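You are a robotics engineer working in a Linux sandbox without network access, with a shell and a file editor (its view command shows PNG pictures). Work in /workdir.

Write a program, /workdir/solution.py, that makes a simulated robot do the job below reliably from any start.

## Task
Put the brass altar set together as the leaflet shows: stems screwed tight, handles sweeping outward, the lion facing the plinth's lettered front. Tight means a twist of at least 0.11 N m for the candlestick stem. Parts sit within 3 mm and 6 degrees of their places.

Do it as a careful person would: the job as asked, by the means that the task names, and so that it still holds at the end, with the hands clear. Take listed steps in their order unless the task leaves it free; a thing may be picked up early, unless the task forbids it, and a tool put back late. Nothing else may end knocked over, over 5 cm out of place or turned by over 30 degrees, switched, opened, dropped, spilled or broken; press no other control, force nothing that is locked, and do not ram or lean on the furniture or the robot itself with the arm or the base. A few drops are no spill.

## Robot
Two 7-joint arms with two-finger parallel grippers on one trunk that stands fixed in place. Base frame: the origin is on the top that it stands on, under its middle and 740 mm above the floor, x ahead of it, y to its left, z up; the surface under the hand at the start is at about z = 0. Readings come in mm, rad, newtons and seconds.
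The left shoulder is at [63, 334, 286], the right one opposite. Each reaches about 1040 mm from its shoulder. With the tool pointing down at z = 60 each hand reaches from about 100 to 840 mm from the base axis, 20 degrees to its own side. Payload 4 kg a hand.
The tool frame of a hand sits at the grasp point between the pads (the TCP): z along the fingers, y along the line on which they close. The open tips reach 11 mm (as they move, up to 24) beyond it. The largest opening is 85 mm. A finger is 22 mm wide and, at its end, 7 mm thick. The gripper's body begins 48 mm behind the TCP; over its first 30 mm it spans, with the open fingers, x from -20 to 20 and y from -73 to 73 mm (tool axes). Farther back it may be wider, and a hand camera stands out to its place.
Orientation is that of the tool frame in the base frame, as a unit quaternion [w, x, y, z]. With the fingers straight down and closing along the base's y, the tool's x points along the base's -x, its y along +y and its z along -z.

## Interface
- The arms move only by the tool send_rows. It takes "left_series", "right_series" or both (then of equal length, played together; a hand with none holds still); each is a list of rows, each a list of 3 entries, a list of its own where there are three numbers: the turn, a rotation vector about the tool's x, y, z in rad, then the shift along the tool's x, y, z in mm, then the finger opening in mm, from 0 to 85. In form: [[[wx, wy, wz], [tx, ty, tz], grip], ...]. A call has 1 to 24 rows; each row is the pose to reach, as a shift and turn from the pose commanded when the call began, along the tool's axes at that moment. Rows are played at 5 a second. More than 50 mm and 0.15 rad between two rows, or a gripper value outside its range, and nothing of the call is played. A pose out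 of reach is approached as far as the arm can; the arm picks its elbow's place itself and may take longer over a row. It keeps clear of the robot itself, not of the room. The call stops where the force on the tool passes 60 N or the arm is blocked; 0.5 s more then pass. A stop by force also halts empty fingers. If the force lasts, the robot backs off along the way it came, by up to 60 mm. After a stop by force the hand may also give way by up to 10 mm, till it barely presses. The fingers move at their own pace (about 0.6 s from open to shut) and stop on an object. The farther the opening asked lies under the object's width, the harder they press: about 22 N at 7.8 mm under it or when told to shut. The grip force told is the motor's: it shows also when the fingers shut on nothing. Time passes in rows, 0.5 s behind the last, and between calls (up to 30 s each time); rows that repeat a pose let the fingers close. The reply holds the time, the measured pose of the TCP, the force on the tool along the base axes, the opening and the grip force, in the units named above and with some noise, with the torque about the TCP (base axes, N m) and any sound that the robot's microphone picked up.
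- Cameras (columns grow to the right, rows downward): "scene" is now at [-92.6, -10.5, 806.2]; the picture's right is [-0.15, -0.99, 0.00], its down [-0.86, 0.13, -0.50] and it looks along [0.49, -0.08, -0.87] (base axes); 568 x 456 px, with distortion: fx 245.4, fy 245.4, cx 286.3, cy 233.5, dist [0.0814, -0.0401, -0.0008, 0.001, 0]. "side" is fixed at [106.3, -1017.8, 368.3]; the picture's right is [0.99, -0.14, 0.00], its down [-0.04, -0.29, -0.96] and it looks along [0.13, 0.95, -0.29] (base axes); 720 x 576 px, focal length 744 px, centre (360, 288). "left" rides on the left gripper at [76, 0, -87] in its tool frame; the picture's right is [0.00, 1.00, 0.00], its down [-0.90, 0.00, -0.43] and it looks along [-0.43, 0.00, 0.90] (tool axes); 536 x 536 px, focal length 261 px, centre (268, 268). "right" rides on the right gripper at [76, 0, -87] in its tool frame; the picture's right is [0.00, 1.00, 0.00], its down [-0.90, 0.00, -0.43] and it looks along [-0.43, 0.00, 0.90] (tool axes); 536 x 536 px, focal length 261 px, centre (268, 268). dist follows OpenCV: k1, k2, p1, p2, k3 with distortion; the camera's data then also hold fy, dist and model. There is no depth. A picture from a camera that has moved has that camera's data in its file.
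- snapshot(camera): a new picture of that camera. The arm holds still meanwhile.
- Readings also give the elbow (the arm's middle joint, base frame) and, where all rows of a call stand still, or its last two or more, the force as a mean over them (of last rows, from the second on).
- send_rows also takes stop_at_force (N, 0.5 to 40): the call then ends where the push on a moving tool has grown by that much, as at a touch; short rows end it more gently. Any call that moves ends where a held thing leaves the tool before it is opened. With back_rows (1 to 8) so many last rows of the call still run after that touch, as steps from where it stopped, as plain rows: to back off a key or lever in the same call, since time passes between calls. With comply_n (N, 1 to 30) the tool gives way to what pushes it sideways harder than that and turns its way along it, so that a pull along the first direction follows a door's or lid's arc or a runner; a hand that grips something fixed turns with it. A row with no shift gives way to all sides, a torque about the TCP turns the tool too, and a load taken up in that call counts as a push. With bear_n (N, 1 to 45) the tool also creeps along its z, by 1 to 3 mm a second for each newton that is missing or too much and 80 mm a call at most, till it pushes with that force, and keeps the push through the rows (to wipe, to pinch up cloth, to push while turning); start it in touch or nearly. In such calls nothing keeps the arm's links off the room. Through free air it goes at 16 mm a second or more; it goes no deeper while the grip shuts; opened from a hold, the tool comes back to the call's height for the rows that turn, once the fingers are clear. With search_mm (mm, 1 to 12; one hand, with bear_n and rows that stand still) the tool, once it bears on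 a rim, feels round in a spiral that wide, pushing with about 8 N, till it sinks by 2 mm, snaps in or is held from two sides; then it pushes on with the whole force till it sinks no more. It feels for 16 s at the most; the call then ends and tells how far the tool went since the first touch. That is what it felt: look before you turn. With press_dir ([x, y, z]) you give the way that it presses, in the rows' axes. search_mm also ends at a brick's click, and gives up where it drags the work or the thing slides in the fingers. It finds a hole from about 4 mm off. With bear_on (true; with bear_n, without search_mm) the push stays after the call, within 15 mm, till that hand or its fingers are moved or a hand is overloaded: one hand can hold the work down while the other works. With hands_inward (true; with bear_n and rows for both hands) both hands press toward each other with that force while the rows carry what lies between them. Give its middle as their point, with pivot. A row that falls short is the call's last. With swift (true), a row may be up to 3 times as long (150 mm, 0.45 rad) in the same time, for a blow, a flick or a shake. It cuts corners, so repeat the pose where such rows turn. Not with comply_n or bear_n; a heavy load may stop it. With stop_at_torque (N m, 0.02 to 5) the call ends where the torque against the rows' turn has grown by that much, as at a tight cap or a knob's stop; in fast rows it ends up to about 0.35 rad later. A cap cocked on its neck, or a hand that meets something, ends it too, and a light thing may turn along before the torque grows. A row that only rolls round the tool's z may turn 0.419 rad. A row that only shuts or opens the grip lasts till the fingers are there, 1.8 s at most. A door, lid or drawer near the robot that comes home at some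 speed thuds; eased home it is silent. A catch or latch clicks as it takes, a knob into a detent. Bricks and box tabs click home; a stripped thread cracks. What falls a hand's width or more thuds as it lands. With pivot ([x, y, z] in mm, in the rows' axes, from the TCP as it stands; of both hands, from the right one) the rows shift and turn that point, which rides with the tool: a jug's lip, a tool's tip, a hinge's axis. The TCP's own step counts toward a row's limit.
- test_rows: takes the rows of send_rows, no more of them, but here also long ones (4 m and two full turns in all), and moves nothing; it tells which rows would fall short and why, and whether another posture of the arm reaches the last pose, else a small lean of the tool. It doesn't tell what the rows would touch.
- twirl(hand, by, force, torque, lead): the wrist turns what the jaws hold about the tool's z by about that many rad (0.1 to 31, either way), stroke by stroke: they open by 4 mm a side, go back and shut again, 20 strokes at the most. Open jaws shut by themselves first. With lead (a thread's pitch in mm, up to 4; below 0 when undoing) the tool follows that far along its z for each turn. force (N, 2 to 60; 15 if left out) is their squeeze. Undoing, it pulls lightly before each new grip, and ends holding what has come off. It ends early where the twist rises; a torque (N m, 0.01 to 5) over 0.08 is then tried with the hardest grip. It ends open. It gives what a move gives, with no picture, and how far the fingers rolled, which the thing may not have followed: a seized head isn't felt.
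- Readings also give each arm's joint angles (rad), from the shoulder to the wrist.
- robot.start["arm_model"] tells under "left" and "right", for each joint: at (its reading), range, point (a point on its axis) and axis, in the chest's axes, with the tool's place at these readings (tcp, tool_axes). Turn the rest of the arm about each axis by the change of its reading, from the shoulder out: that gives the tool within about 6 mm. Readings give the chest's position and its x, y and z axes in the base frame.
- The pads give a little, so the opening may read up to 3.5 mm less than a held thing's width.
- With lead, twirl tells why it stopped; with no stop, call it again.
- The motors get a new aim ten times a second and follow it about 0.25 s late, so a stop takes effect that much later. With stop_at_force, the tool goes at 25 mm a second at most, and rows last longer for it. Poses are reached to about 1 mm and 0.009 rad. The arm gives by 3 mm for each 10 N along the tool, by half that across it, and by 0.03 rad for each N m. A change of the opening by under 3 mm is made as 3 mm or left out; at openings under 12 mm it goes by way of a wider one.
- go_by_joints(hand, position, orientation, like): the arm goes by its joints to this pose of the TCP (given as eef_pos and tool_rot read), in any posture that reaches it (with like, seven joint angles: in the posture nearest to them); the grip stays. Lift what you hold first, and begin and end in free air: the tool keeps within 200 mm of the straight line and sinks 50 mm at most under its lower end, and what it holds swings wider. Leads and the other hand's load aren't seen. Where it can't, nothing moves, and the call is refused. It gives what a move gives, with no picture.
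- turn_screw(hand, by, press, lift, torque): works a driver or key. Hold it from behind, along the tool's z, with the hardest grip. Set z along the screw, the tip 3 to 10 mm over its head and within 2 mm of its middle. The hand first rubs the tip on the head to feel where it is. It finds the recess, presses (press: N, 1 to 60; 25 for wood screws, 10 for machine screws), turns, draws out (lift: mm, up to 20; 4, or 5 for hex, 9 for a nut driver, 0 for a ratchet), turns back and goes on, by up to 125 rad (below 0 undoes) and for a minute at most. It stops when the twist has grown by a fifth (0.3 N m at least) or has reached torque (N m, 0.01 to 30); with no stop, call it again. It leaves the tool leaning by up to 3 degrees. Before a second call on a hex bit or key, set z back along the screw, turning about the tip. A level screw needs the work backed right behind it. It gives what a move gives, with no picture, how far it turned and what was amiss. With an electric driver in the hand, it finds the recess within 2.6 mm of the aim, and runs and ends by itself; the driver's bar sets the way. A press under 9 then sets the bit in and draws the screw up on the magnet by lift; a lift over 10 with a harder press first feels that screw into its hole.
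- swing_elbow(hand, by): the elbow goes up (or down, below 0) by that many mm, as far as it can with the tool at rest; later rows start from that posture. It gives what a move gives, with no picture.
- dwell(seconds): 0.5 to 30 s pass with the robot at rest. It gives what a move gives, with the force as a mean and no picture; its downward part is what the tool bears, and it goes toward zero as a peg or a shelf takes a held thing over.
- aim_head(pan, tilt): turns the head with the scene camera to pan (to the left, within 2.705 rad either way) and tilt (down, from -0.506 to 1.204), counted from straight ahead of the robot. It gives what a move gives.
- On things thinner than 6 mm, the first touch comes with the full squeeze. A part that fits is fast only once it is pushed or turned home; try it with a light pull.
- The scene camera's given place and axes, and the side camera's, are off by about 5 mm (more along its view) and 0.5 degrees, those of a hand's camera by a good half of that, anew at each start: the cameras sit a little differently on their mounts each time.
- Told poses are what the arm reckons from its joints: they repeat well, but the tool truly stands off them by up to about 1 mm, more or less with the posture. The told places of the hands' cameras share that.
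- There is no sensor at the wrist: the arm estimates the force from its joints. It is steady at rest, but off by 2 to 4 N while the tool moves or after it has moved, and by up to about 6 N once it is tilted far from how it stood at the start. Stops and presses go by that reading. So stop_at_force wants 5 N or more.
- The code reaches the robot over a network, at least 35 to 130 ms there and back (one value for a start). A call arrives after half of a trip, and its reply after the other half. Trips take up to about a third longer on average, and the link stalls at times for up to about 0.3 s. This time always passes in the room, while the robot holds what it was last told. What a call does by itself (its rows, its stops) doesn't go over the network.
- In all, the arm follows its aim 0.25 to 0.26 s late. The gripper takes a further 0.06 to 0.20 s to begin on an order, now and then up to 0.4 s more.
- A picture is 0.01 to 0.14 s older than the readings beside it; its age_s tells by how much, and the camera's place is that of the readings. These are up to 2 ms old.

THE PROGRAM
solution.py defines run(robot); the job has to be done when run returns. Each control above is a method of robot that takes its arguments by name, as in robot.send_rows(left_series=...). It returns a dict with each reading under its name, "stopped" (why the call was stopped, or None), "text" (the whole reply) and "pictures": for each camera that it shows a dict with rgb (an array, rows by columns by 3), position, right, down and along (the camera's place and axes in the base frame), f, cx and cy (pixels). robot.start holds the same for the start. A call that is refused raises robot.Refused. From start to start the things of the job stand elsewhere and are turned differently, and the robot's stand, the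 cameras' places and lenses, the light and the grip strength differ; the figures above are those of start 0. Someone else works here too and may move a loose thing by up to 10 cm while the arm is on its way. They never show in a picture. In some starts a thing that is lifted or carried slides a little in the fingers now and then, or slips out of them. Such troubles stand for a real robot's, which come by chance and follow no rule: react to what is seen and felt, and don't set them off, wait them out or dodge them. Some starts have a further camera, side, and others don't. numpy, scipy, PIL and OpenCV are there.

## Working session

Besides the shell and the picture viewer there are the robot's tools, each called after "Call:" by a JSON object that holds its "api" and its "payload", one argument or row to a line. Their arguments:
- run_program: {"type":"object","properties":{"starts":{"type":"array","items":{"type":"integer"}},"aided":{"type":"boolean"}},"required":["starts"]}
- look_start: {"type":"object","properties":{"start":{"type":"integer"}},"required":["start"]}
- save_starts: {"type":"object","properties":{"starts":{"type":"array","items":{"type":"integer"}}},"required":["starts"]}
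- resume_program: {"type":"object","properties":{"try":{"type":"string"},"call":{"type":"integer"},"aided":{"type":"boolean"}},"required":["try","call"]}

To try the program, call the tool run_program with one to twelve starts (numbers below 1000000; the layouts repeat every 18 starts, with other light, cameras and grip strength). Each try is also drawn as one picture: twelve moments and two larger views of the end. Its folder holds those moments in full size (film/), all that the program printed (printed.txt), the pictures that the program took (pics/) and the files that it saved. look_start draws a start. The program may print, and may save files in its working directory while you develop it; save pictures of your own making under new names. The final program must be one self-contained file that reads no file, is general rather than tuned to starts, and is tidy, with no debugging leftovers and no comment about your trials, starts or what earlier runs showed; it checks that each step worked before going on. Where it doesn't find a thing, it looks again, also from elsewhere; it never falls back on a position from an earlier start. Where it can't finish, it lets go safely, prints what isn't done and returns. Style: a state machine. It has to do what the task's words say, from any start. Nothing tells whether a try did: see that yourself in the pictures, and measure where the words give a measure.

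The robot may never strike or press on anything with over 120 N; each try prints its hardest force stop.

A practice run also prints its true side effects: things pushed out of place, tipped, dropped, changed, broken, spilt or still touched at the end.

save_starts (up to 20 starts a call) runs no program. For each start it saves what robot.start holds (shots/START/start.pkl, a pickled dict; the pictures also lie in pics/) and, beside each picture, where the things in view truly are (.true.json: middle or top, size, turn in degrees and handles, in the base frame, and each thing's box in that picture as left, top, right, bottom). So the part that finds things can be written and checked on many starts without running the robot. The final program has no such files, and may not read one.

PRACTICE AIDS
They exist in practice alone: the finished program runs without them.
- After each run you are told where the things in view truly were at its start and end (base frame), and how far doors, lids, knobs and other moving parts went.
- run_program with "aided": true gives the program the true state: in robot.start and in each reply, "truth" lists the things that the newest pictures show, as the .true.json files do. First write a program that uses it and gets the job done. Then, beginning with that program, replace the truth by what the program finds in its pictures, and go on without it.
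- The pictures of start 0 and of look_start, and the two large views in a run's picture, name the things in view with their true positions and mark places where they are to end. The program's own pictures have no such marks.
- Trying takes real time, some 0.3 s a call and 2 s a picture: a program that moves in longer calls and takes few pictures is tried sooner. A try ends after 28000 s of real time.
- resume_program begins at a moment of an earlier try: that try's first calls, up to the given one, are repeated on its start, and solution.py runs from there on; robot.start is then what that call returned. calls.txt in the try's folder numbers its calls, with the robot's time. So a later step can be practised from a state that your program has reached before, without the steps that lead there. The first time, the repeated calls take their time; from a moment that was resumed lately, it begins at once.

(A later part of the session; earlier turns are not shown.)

```bash
cd /workdir && cat src/b_mesh.py src/c_models.py src/e_motion.py
```

```text
# ---------------------------------------------------------------- meshes

class Solid:
    """A closed surface through a series of rings; capped at both ends unless the series is a loop."""

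    def __init__(self, rings, loop=False):
        self.rings = np.asarray(rings, float)
        count, n = self.rings.shape[:2]
        index = np.arange(count * n).reshape(count, n)
        below, above = (index, np.roll(index, -1, 0)) if loop else (index[:-1], index[1:])
        faces = [np.stack([below, np.roll(below, -1, 1), np.roll(above, -1, 1)], -1),
                 np.stack([below, np.roll(above, -1, 1), above], -1)]
        if not loop:
            faces += [np.stack([np.roll(index[0], -1), index[0], np.full(n, count * n)], -1),
                      np.stack([index[-1], np.roll(index[-1], -1), np.full(n, count * n + 1)], -1)]
        self.points = np.vstack([self.rings.reshape(-1, 3), self.rings[[0, -1]].mean(1)])
        self.faces = np.vstack([f.reshape(-1, 3) for f in faces])
        if np.linalg.det(self.points[self.faces]).sum() < 0:
            self.faces = self.faces[:, ::-1]


def lathe(profile, at=np.eye(4), sides=40, loop=False):
    """A turned solid from its (radius, height) profile."""
    a = np.arange(sides) * 2 * np.pi / sides
    return Solid([place(at, np.c_[r * np.cos(a), r * np.sin(a), np.full(sides, z)]) for r, z in profile], loop)


def block(sections, at=np.eye(4)):
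    """A solid of rectangular sections, each (half length, half width, height)."""
    return Solid([place(at, [(-x, -y, z), (x, -y, z), (x, y, z), (-x, y, z)]) for x, y, z in sections])


def egg(centre, radii, pitch=0.0, sides=14):
    a = np.linspace(0.2, np.pi - 0.2, sides // 2 + 1)
    return lathe(np.c_[np.sin(a), -np.cos(a)], pose(centre, (pitch, 0, 0)) @ np.diag([*radii, 1]), sides)


class Shape:
    """Solids joined into one rigid thing, with points along all edges and over the surface."""

    def __init__(self, *solids, spacing=1.5):
        self.solids = solids
        starts = np.cumsum([0] + [len(s.points) for s in solids])
        self.points = np.vstack([s.points for s in solids])
        self.faces = np.vstack([s.faces + start for s, start in zip(solids, starts)])
        self.corners = self.points[self.faces]
        areas = np.cross(self.corners[:, 1] - self.corners[:, 0], self.corners[:, 2] - self.corners[:, 0])
        self.normals = unit(areas)
        self.low, self.high = self.points.min(0), self.points.max(0)
        self.middle = (self.low + self.high) / 2
        self.radius = norm(self.points - self.middle).max()
        self.slabs = [s.rings[i:i + 2].reshape(-1, 3) for s in solids for i in range(len(s.rings) - 1)]

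        ends = np.sort(np.stack([self.faces, np.roll(self.faces, -1, 1)], -1).reshape(-1, 2), 1)
        order = np.lexsort(ends.T)
        ends, sides = ends[order[::2]], (order // 3).reshape(-1, 2)
        bend = (self.normals[sides[:, 0]] * self.normals[sides[:, 1]]).sum(1)
        ends, sides, bend = ends[bend < 0.99999], sides[bend < 0.99999], bend[bend < 0.99999]
        span = self.points[ends[:, 1]] - self.points[ends[:, 0]]
        counts = np.ceil(norm(span) / spacing).astype(int)
        edge = np.repeat(np.arange(len(ends)), counts)
        along = np.concatenate([(np.arange(c) + 0.5) / c for c in counts])
        self.edge_points = self.points[ends[edge, 0]] + span[edge] * along[:, None]
        self.edge_ways, self.edge_sides, self.edge_sharp = unit(span)[edge], sides[edge], bend[edge] < 0.7

        random = np.random.default_rng(0)
        weights = norm(areas)
        picks = random.choice(len(weights), int(weights.sum() / spacing ** 2 / 4) + 1, p=weights / weights.sum())
        skin = np.einsum("ij,ijk->ik", random.dirichlet((1, 1, 1), len(picks)), self.corners[picks])
        cloud = np.vstack([self.points, self.edge_points, skin])
        self.cloud = cloud[np.unique(np.round(cloud / (2.5 * spacing)), axis=0, return_index=True)[1]]


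# ---------------------------------------------------------------- the hand

TOOL_DOWN = spin(y=np.pi)
CAMERA = pose((76.3, 0, -86.8), np.array([[0, 1, 0], [-0.90283, 0, -0.43], [-0.43, 0, 0.90283]]).T)


def tip_reach(opening):
    """How far the finger tips stand beyond the TCP."""
    return np.sqrt(57.15 ** 2 - (opening / 2 - 6.2) ** 2) - 33.15


def hand_boxes(opening):
    """Boxes (pose, half sizes) in the tool frame that cover the hand; the first two are the pads."""
    def box(x0, x1, y0, y1, z0, z1):
        return shift((x0 + x1) / 2, (y0 + y1) / 2, (z0 + z1) / 2), np.abs([x1 - x0, y1 - y0, z1 - z0]) / 2

    def link(y0, z0, y1, z1, width, thickness):
        return (pose((0, (y0 + y1) / 2, (z0 + z1) / 2), (np.arctan2(y0 - y1, z1 - z0), 0, 0)),
                np.array([width, thickness, np.hypot(y1 - y0, z1 - z0) + thickness]) / 2)

    half, tip = opening / 2, tip_reach(opening)
    fingers = [(box(-11, 11, s * half, s * (half + 7), tip - 37.5, tip),
                box(-7.5, 7.5, s * (half + 7), s * (half + 13), tip - 38, tip - 6),
                link(s * (half + 7), tip - 42, s * (half + 26), tip - 51, 29, 13),
                link(s * (half + 26), tip - 51, s * (61 + opening / 14), -65 - opening / 4, 29, 13),
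                link(s * (half + 7), tip - 43, s * 12.7, -78, 37, 13)) for s in (-1, 1)]
    return [*itertools.chain(*zip(*fingers)),
            box(-16, 16, -43, 43, -100, -48), box(-38, 38, -38, 38, -190, -98), box(-46, 46, -46, 46, -355, -190),
            box(-58, -33, -16, 16, -123, -82), box(60, 98, -15, 15, -117, -82), box(30, 62, -6, 6, -128, -102),
            box(35, 82, -47, 47, -178, -128)]


def hand_screens(tool, opening, margin=1.2):
    """The fingers and the palm as things that hide what lies behind them; a little larger, but not between the pads."""
    solids = [block([(x + margin, y + margin, -z - margin), (x + margin, y + margin, z + margin)], T)
              for T, (x, y, z) in hand_boxes(opening + 2.5 * margin)[:11]]
    return [Thing("hand", tool, shape=Shape(*solids, spacing=50))]


# ---------------------------------------------------------------- the parts (front is -y, z is up when assembled)

PLINTH_TOP, FOOT_X, FOOT_TOP, LEG_CIRCLE, STAND_TOP = 22.0, 110.0, 52.0, 30.0, 20.0
PIN_LENGTH, LUG_X, LUG_TOP, URN_TOP, PLUG_LENGTH, STEM_SHOULDER, PAN_FLOOR = 8.0, 49.0, 78.0, 102.0, 6.0, 77.0, 3.0
TENON_LENGTH, STUD_LENGTH, PEG_LENGTH = 11.0, 9.0, 13.0
LEGS = [spin(z=a) @ shift(LEG_CIRCLE) for a in np.radians([-90, 30, 150])]


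def foot_solid(at):
    return lathe([(32, 22), (32, 26.7), (25, 38), (12, 48), (12, FOOT_TOP), (2.9, FOOT_TOP), (2.9, 59.5), (1.8, 61)], at)


def plinth_solids():
    rings = [lathe([(7.6, 21), (7.6, 22.5), (3.7, 22.5), (3.7, 22.05)], leg, 20) for leg in LEGS]
    return [block([(150, 55, 0), (150, 55, PLINTH_TOP)]), foot_solid(shift(-FOOT_X)), foot_solid(shift(FOOT_X)), *rings]


def urn_solids():
    body = lathe([(14, 32), (30.3, 37.6), (38.2, 47.9), (41.7, 55.5), (41.7, 68), (37.6, 73), (24, 82), (24, 98.1),
                  (26, 99), (26, URN_TOP), (19.9, URN_TOP), (19.9, 66), (14, 56), (6, 51)])
    leg = [(2.2, 0), (3.2, 1.2), (3.2, PIN_LENGTH), (7, PIN_LENGTH), (7, 12.7), (4.7, 17), (6.3, 29.8), (9.4, 40), (6.4, 46)]
    lug = [(9.8, 8.3, 62.3), (9.8, 8.3, LUG_TOP), (4.5, 4.5, LUG_TOP), (4.5, 4.5, 66)]
    return [body, *(lathe(leg, at, 16) for at in LEGS), block(lug, shift(-LUG_X)), block(lug, shift(LUG_X))]


def handle_solids(at=np.eye(4)):
    """The handle sweeps toward +x; its origin is where the tenon leaves it."""
    sections = [(8.7, 0, -7.6, 0), (3.9, 20.3, -9.8, 22.4), (6.4, 33.9, -6.4, 41.1), (12.5, 42.8, 0.8, 53.9),
                (23.5, 46.8, 14.9, 60.7)]
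    blade = Solid([place(at, [(a, -5.8, b), (c, -5.8, d), (c, 5.8, d), (a, 5.8, b)]) for a, b, c, d in sections])
    return [blade, block([(2.9, 2.9, -TENON_LENGTH), (4, 4, -9), (4, 4, 1)], at)]


def lid_solids():
    dome = lathe([(18.5, 0), (19.5, PLUG_LENGTH), (26.5, PLUG_LENGTH), (26.5, 9.2), (23.5, 14.8), (18.3, 19.4), (8.1, 23.5)])
    lion = [egg((0, 3.4, 30.4), (8.7, 10.1, 8.4)), egg((0, -1.2, 40.6), (6.7, 6.3, 9.9)),
            egg((0, -1.7, 52.1), (9.3, 6.8, 8.4)), egg((0, -6, 52.5), (7.8, 7.1, 6.6)),
            egg((0, -12.5, 50.1), (4.1, 3.1, 3.8)), egg((0, 13.5, 40.2), (3.7, 3.8, 8.7), -0.29)]
    for side in (-1, 1):
        lion += [egg((6 * side, -4.5, 60.2), (2.1, 1.2, 3.2), sides=8),
                 lathe([(2.6, 0), (2.6, 19.3)], pose((4.9 * side, -9.4, 22.4), (-0.177, 0, 0)), 8)]
    vents = [egg((19.85 * np.cos(a), 19.85 * np.sin(a), 17.2), (2.3, 2.3, 1.2), sides=8) for a in np.arange(8) * np.pi / 4]
    return [dome, *lion, *vents]


def leaflet_solids():
    """A board that leans back on two fins."""
    fins = [Solid([[(x + dx, *corner) for corner in ((-92, 0), (52, 0), (22, 210))] for dx in (-1, 1)]) for x in (-120, 120)]
    return [Solid([LEAFLET_BOARD, LEAFLET_BOARD + (0, 3, 0)]), *fins]


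LEAFLET_BOARD = np.array([(-210, -96, 0), (210, -96, 0), (210, 50, 265), (-210, 50, 265)], float)
RING_MARKS = np.vstack([place(leg, [(5.6 * np.cos(a), 5.6 * np.sin(a), PLINTH_TOP) for a in range(6)]) for leg in LEGS])
RACK_SLOTS = [shift(-40, 0, STAND_TOP), shift(25, 0, STAND_TOP)]
SLOT_MARKS = np.array([slot[:3, 3] for slot in RACK_SLOTS])
QUARTERS = [spin(z=angle) for angle in np.arange(4) * np.pi / 2]
STAND = block([(60, 22.5, 0), (60, 22.5, STAND_TOP)])
SHAPES = {
    "plinth": Shape(*plinth_solids()),
    "feet": Shape(*plinth_solids()[1:], spacing=4),
    "leaflet": Shape(*leaflet_solids(), spacing=4),
    "urn": Shape(*urn_solids()),
    "handle": Shape(*handle_solids(), spacing=1),
    "stand": Shape(STAND),
    "rack": Shape(STAND, *handle_solids(RACK_SLOTS[0]), *handle_solids(RACK_SLOTS[1])),
    "lid": Shape(*lid_solids()),
    "stem": Shape(lathe([(3.1, 10), (3.1, 0), (14, 0), (14, 11.1), (8, 15.2), (7.2, 21.3), (13.5, 30.4), (13.5, 44.3),
                         (7, 54.5), (6, 66.4), (10.9, 72.6), (10.9, STEM_SHOULDER), (3.9, STEM_SHOULDER), (3.9, 87.5),
                         (2.4, 90)]), spacing=1),
    "pan": Shape(lathe([(4.35, 0), (10, 0), (27, 4.4), (27, 12.6), (24.5, 12.6), (24.5, 4.8), (4.35, PAN_FLOOR)],
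                       loop=True)),
    "socket": Shape(lathe([(4.3, 10), (4.3, 0), (10.3, 0), (10.3, 3.3), (9.5, 6.7), (11.3, 13.3), (11.3, 27.2), (13.4, 30.6),
                           (13.4, 31), (11.8, 31), (9.4, 15)]), spacing=1),
}
ROUND = ("stem", "pan", "socket")


# ---------------------------------------------------------------- obstacles and arms

FLIGHT_HEIGHT, CARRY_HEIGHT, CARRY_MARGIN = 335.0, 28.0, 20.0
POLE = np.array([-5.0, 0.0])


class Setback(Exception):
    """A step didn't go as it should; the part is looked for and taken again."""


def column(x, y, radius, bottom, top):
    a, z = np.meshgrid(np.arange(0, 2 * np.pi, 16 / radius), np.arange(bottom, top, 16))
    return np.c_[x + radius * np.cos(a.ravel()), y + radius * np.sin(a.ravel()), z.ravel()]


class Gripper:
    """The hand at one opening, with what it holds, for measuring gaps to clouds of points."""

    def __init__(self, opening, load=None):
        boxes = hand_boxes(opening)
        if load is not None:
            boxes.append((load.local @ pose(load.shape.middle), (load.shape.high - load.shape.low) / 2))
        self.frames = np.array([T for T, _ in boxes])
        self.halves = np.array([half for _, half in boxes])
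        signs = np.array(list(itertools.product((-1, 1), repeat=3)))
        self.corners = np.vstack([place(T, signs * half) for T, half in boxes])
        self.low, self.high = self.corners.min(0), self.corners.max(0)

    def gap(self, tool, cloud, limit=40.0):
        """The smallest gap to the points, up to limit."""
        local = place(inverse(tool), cloud)
        local = local[((local > self.low - limit) & (local < self.high + limit)).all(1)]
        if not len(local):
            return limit
        inside = (local[None] - self.frames[:, None, :3, 3]) @ self.frames[:, :3, :3]
        return min(limit, norm(np.maximum(np.abs(inside) - self.halves[:, None], 0)).min())

    def clearance(self, tool, cloud):
        """The smallest gap to the points or the table."""
        return min(self.gap(tool, cloud), self.lowest(tool))

    def lowest(self, tool, skip=0):
        """The height of the lowest corner, leaving out so many of the first boxes."""
        return (self.corners[8 * skip:] @ tool[2, :3]).min() + tool[2, 3]


class Arm:
    """One arm: its readings, its reach, and the calls that move it. It is the base of the thing that it holds."""

    bases = ()

    def __init__(self, robot, name):
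        self.robot, self.name = robot, name
        model, chest = robot.start["arm_model"][name], np.array(robot.start["chest position"])
        joints = np.array(model["point"])
        self.shoulder = chest + [*joints[0, :2], joints[1, 2]]
        self.upper, self.fore, self.wrist = norm(np.diff([*joints[[1, 3, 5]], model["tcp"]], axis=0))
        self.signs = np.resize([np.sign(np.dot(model["axis"][6], model["tool_axes"][2])), 1], 7)
        self.side = np.sign(self.shoulder[1])
        self.read(robot.start)
        self.aim, self.opening = self.T, 85.0
        self.mount, self.offsets, self.parked = np.eye(4), [], False

    def read(self, reply):
        def value(key):
            return np.array(reply[f"{self.name}_{key}"], float)

        self.T = pose(value("eef_pos"), Rotation.from_quat(np.roll(value("tool_rot"), -1)).as_matrix())
        self.joints, self.elbow, self.force, self.torque = map(value, ("joint angles", "elbow", "force", "torque"))
        self.width, self.squeeze = float(value("gripper_width")), float(value("grip_force"))
        self.stopped = reply["stopped"]
        self.short = any("out of reach" in key for key in reply)

    def look(self):
        """A picture from the hand's camera. Its pose also gives the tool's more finely than the readings do."""
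        picture = self.robot.snapshot(camera=self.name)["pictures"][self.name]
        self.offsets.append(picture["position"] - (self.T @ CAMERA)[:3, 3])
        picture = dict(picture, position=picture["position"] - np.median(self.offsets, axis=0))
        self.T = camera_pose(picture) @ inverse(CAMERA)
        return View(picture, self.mount, hand_screens(self.T, self.width))

    def rows(self, poses, opening):
        rows, turn = [], np.zeros(3)
        for step in inverse(self.aim) @ np.array(poses):
            short = turn_of(step)
            turn = min(short, short - 2 * np.pi * unit(short), key=lambda vector: norm(vector - turn))
            rows.append([turn.tolist(), step[:3, 3].tolist(), float(opening)])
        return {f"{self.name}_series": rows}

    def play(self, poses, opening=None, **options):
        """Send one call of rows; tells whether it ran to its end."""
        self.opening = self.opening if opening is None else opening
        self.parked = False
        reply = self.robot.send_rows(**self.rows(poses, self.opening), **options)
        self.read(reply)
        yielded = "now the measured one" in reply["text"] or self.short or self.stopped
        self.aim = self.T if yielded or distance(self.T, poses[-1]) > 6 else poses[-1]
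        return not (self.stopped or self.short)

    def follow(self, path, step=32.0, turn=0.13, **options):
        """Go through poses in even rows; tells whether the last was reached without a stop."""
        poses = subdivide([self.aim, *path], step, turn)
        return all(self.play(poses[i:i + 22], **options) for i in range(0, len(poses), 22))

    def move(self, path, **options):
        if not self.follow(path, **options):
            raise Setback(f"the {self.name} hand was stopped: {self.stopped or 'out of reach'}")

    def rise(self):
        if self.aim[2, 3] < FLIGHT_HEIGHT - 1:
            self.follow([raised(self.aim, FLIGHT_HEIGHT)])

    def set_fingers(self, opening):
        self.play([self.aim] * 5, float(np.clip(opening, 0, 85)))

    def twirl(self, by, torque, lead):
        """Turn what the fingers hold along a thread; gives how far they rolled."""
        reply = self.robot.twirl(hand=self.name, by=by, force=8, torque=torque, lead=lead)
        self.read(reply)
        self.aim, self.opening = self.T, self.width
        return reply["fingers rolled"]

    def can_follow(self, path):
        """Ask the controller whether it would get through these poses."""
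        poses = [path[i] for i in np.unique(np.linspace(0, len(path) - 1, 24).round().astype(int))]
        try:
            return "fall short" not in self.robot.test_rows(**self.rows(poses, self.opening))["text"]
        except self.robot.Refused:
            return False

    def take_first(self, paths, step=32.0):
        """Follow the first of the paths that the controller accepts; tells whether the arm got to its end."""
        path = next(filter(self.can_follow, itertools.islice(paths, 8)), None)
        if path is None:
            return False
        if not self.follow(path, step) and self.stopped:
            raise Setback(f"the {self.name} hand was stopped: {self.stopped}")
        return not self.short

    def posture(self, position, way):
        """With the elbow up: the first six joint angles, the wrist's span, and the tool's axes with the last at 0."""
        wrist = position - self.wrist * way
        span = norm(wrist - self.shoulder)
        out = (wrist - self.shoulder) / span
        bearing = np.arctan2(out[1], out[0])
        corners = np.arccos(np.clip([(self.upper ** 2 + span ** 2 - self.fore ** 2) / (2 * self.upper * span),
                                     (span ** 2 - self.upper ** 2 - self.fore ** 2) / (2 * self.upper * self.fore)], -1, 1))
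        lift, elbow = np.arccos(out[2]) - corners[0], corners[1]
        forearm = about_z(bearing) @ about_y(lift + elbow)
        x, y, z = way @ forearm
        twist, bend = np.arctan2(y, x), np.arccos(np.clip(z, -1, 1))
        axes = forearm @ about_z(twist) @ about_y(bend) * [-1, -1, 1]
        return np.array([-bearing, lift, 0, elbow, twist, bend]), span, axes

    def before(self, y, roll):
        """A pose high up before the robot, as near to y as is easy, with the tool down and the wrist at a roll."""
        position = np.array([340, self.side * np.clip(self.side * y, -150, 600), FLIGHT_HEIGHT])
        return pose(position, self.posture(position, -UP)[2]) @ spin(z=np.clip(roll, -2.8, 2.8))

    def angles(self, tool):
        """The joint angles of that posture, as a left arm counts them, and the wrist's span from the shoulder."""
        angles, span, axes = self.posture(tool[:3, 3], tool[:3, 2])
        return np.append(angles, yaw_of(axes.T @ tool[:3, :3])), span

    def strain(self, tool):
        """A cost for nearing the arm's limits, or the head's pole with its links; infinite beyond them."""
        (*_, twist, bend, roll), span = self.angles(tool)
        wrist, pole = (tool[:3, 3] - self.wrist * tool[:3, 2] - self.shoulder)[:2], POLE - self.shoulder[:2]
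        room = norm(pole - wrist * np.clip(pole @ wrist / (wrist @ wrist), 0, 1))
        if not (250 < span < self.upper + self.fore - 6 and bend < 1.98 and abs(twist) < 2.4 and abs(roll) < 2.9 and room > 85):
            return np.inf
        excess = np.array([(285 - span) / 40, (span - 680) / 50, (0.4 - bend) / 0.3, (bend - 1.8) / 0.2,
                           (abs(roll) - 2.3) / 0.5, (125 - room) / 25])
        return (np.maximum(excess, 0) ** 2).sum() + 0.02 * roll ** 2 + 0.3 * (span / 700) ** 2

    def arc(self, start, end, bow=0.0):
        """Poses from start to end that lead the wrist round the shoulder and keep its roll within range."""
        def polar(T):
            x, y, _ = T[:3, 3] - self.wrist * T[:3, 2] - self.shoulder
            return np.array([np.hypot(x, y), np.arctan2(y, x), T[2, 3], self.angles(T)[0][6]])

        a, b = polar(start), polar(end)
        tilt = swing(start[:3, 2], end[:3, 2])
        count = int(max(distance(start, end) / 35, abs(b[3] - a[3]) / 0.2, abs(b[1] - a[1]) / 0.12, norm(tilt) / 0.12)) + 1
        poses = []
        for t in np.arange(1, count) / count:
            radius, bearing, height, roll = a + t * (b - a) - [bow * np.sin(np.pi * t), 0, 0, 0]
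            way = Rotation.from_rotvec(t * tilt).apply(start[:3, 2])
            position = self.shoulder + [radius * np.cos(bearing), radius * np.sin(bearing), 0] + self.wrist * way
            position[2] = height
            poses.append(pose(position, self.posture(position, way)[2]) @ spin(z=roll))
        return poses + [end]

    def fly(self, goal):
        """Go by the joints to a pose high above the table, ending with the elbow up; tells whether it got there."""
        self.rise()
        quaternion = np.roll(Rotation.from_matrix(goal[:3, :3]).as_quat(), 1)
        self.read(self.robot.go_by_joints(hand=self.name, position=goal[:3, 3].tolist(), orientation=quaternion.tolist(),
                                          like=(self.signs * self.angles(goal)[0]).tolist()))
        arrived = distance(self.T, goal) < 6 and not self.stopped
        self.aim, self.parked = goal if arrived else self.T, False
        return arrived


def subdivide(path, step, turn):
    """The poses of a path after its first, with more put in so that no step is too long."""
    poses = []
    for A, B in zip(path, path[1:]):
        rotation = turn_of(inverse(A) @ B)
        count = int(max(distance(A, B) / step, norm(rotation) / turn)) + 1
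        poses += [pose(A[:3, 3] + t * (B - A)[:3, 3], (A @ pose(turn=t * rotation))[:3, :3])
                  for t in np.arange(1, count + 1) / count]
    return poses


def raised(T, height, way=UP):
    """A pose brought up to a height along a direction."""
    return pose(way * max(0.0, height - T[2, 3]) / max(way[2], 0.5)) @ T


def ascents(T, height, gripper, cloud):
    """Free straight paths from a pose up to a height; the later ones right the tool as it rises."""
    least = min(8.0, gripper.clearance(T, cloud) - 0.5)
    for share, way in itertools.product((0, 0.5, 1), (unit(UP - T[:3, 2]), UP, -T[:3, 2])):
        righted = pose(turn=share * swing(T[:3, 2], -UP)) @ T
        path = subdivide([T, pose(raised(T, height, way)[:3, 3], righted[:3, :3])], 20, 0.1)
        if all(gripper.clearance(step, cloud) >= least for step in path):
            yield path


def routes(arm, start, end, gripper, cloud, margins):
    """Free paths from start to end: up, round the shoulder and down, else by way of a high pose before the robot.

    Those that keep the first of the margins come first, and of them the lowest.
    """
    def gap(T):
        return gripper.clearance(T, cloud)

    def within_reach(path):
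        return all(np.isfinite(arm.strain(T)) for T in path)

    @functools.cache
    def top(index, height):
        return next(filter(within_reach, ascents((start, end)[index], height, gripper, cloud)), [None])[-1]

    def bridges(pairs, margin):
        for A, B in pairs:
            if A is not None and B is not None:
                ends = [(T, gap(T) - 0.5) for T in (A, B)]
                for bow in (0, 90, -90)[:1 if distance(A, B) < 120 else 3]:
                    over = arm.arc(A, B, bow)
                    wanted = (min(margin, *(least + 0.2 * distance(T, stop) for stop, least in ends)) for T in over)
                    if within_reach(over) and all(gap(T) >= least for T, least in zip(over, wanted)):
                        yield [A, *over]

    floor = min(start[2, 3], end[2, 3])
    heights = (floor, *np.arange(floor // 50 * 50 + 50, 420, 50))
    rolls = [arm.angles(T)[0][6] for T in (start, end)]
    hubs = [arm.before((start[1, 3] + end[1, 3]) / 2, roll) for roll in (np.mean(rolls), *rolls)]
    for margin in margins:
        for path in bridges(((top(0, height), top(1, height)) for height in heights), margin):
            yield [*path, end]
        for hub in hubs:
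            first = next(bridges(((top(0, height), hub) for height in heights), margin), None)
            second = next(bridges(((hub, top(1, height)) for height in heights), margin), None)
            if first and second:
                yield [*first, *second[1:], end]


def low_routes(arm, start, end, gripper, cloud):
    """Free paths on which a load keeps level and low, round things rather than over them, in case it slips.

    The lanes beside the straight line are searched, for the load turning the short way round and then the long way.
    """
    def allowed(T):
        return min(CARRY_MARGIN, *(least + 0.25 * norm((T - stop)[:2, 3]) for stop, least in ends))

    def cleared(T):
        T, wanted = lifted(T, CARRY_HEIGHT - gripper.lowest(T)), allowed(T)
        while T[2, 3] < FLIGHT_HEIGHT and (lack := wanted - gripper.gap(T, cloud, wanted)) > 0:
            T = lifted(T, lack + 5)
        return T if T[2, 3] < FLIGHT_HEIGHT and np.isfinite(arm.strain(T)) else None

    def extended(cost, path, T):
        return cost + distance(path[-1], T) * max(gripper.lowest(path[-1]), gripper.lowest(T)) ** 2, [*path, T]

    ends = [(T, gripper.gap(T, cloud) - 0.5) for T in (start, end)]
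    way, tilt = (end - start)[:3, 3], swing(start[:3, :3] @ end[2, :3], UP)
    aside, short = 30 * unit(np.cross(UP, way)), yaw_of(end @ inverse(pose(turn=tilt) @ start))
    for yaw in (short, short - 2 * np.pi * np.sign(short)):
        count = int(max(norm(way) / 25, abs(yaw) / 0.2, norm(tilt) / 0.15)) + 2
        lanes = {0: (0.0, [start])}
        for i in range(1, count + 1):
            t, width, before, lanes = i / count, min(6, 2 * i, 2 * (count - i)), lanes, {}
            turn = (spin(z=t * yaw) @ pose(turn=t * tilt) @ start)[:3, :3]
            for lane in range(-width, width + 1):
                feeders = [before[other] for other in before if abs(other - lane) <= 2]
                T = None if not feeders else end if i == count else cleared(pose(start[:3, 3] + t * way + lane * aside, turn))
                if T is not None:
                    lanes[lane] = min((extended(*feeder, T) for feeder in feeders), key=lambda entry: entry[0])
        for _, poses in lanes.values():
            path = [start, *(raised(T, max(U[2, 3] for U in poses[max(i - 1, 0):i + 2])) for i, T in enumerate(poses)), end]
            if all(gripper.gap(T, cloud) > 0.6 * allowed(T) for T in subdivide(path, 12, 0.1)):
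                yield path[1:]


def viewpoints(arm, spot, reach, cloud):
    """Three poses, if there are such, from which the hand's camera sees a spot from sides as different as can be."""
    def spread(choice):
        sights = unit(np.array([(T @ CAMERA)[:3, 3] for T in choice]) - spot)
        return norm(sights - np.roll(sights, 1, 0)).prod()

    hand = Gripper(arm.width)
    for back in reach + np.array([0, 50, 100]):
        poses = [pose(spot, (0, 0, bearing)) @ TOOL_DOWN @ spin(y=-pitch) @ shift(z=-back)
                 for bearing in np.arange(12) * np.pi / 6 for pitch in (0, 0.45)]
        poses = [T for T in poses if arm.strain(T) < 1.2 and hand.gap(T, cloud) > 22]
        if len(poses) >= 6:
            return sorted(max(itertools.combinations(poses, 3), key=spread), key=lambda T: arm.angles(T)[0][6])
    return []
```

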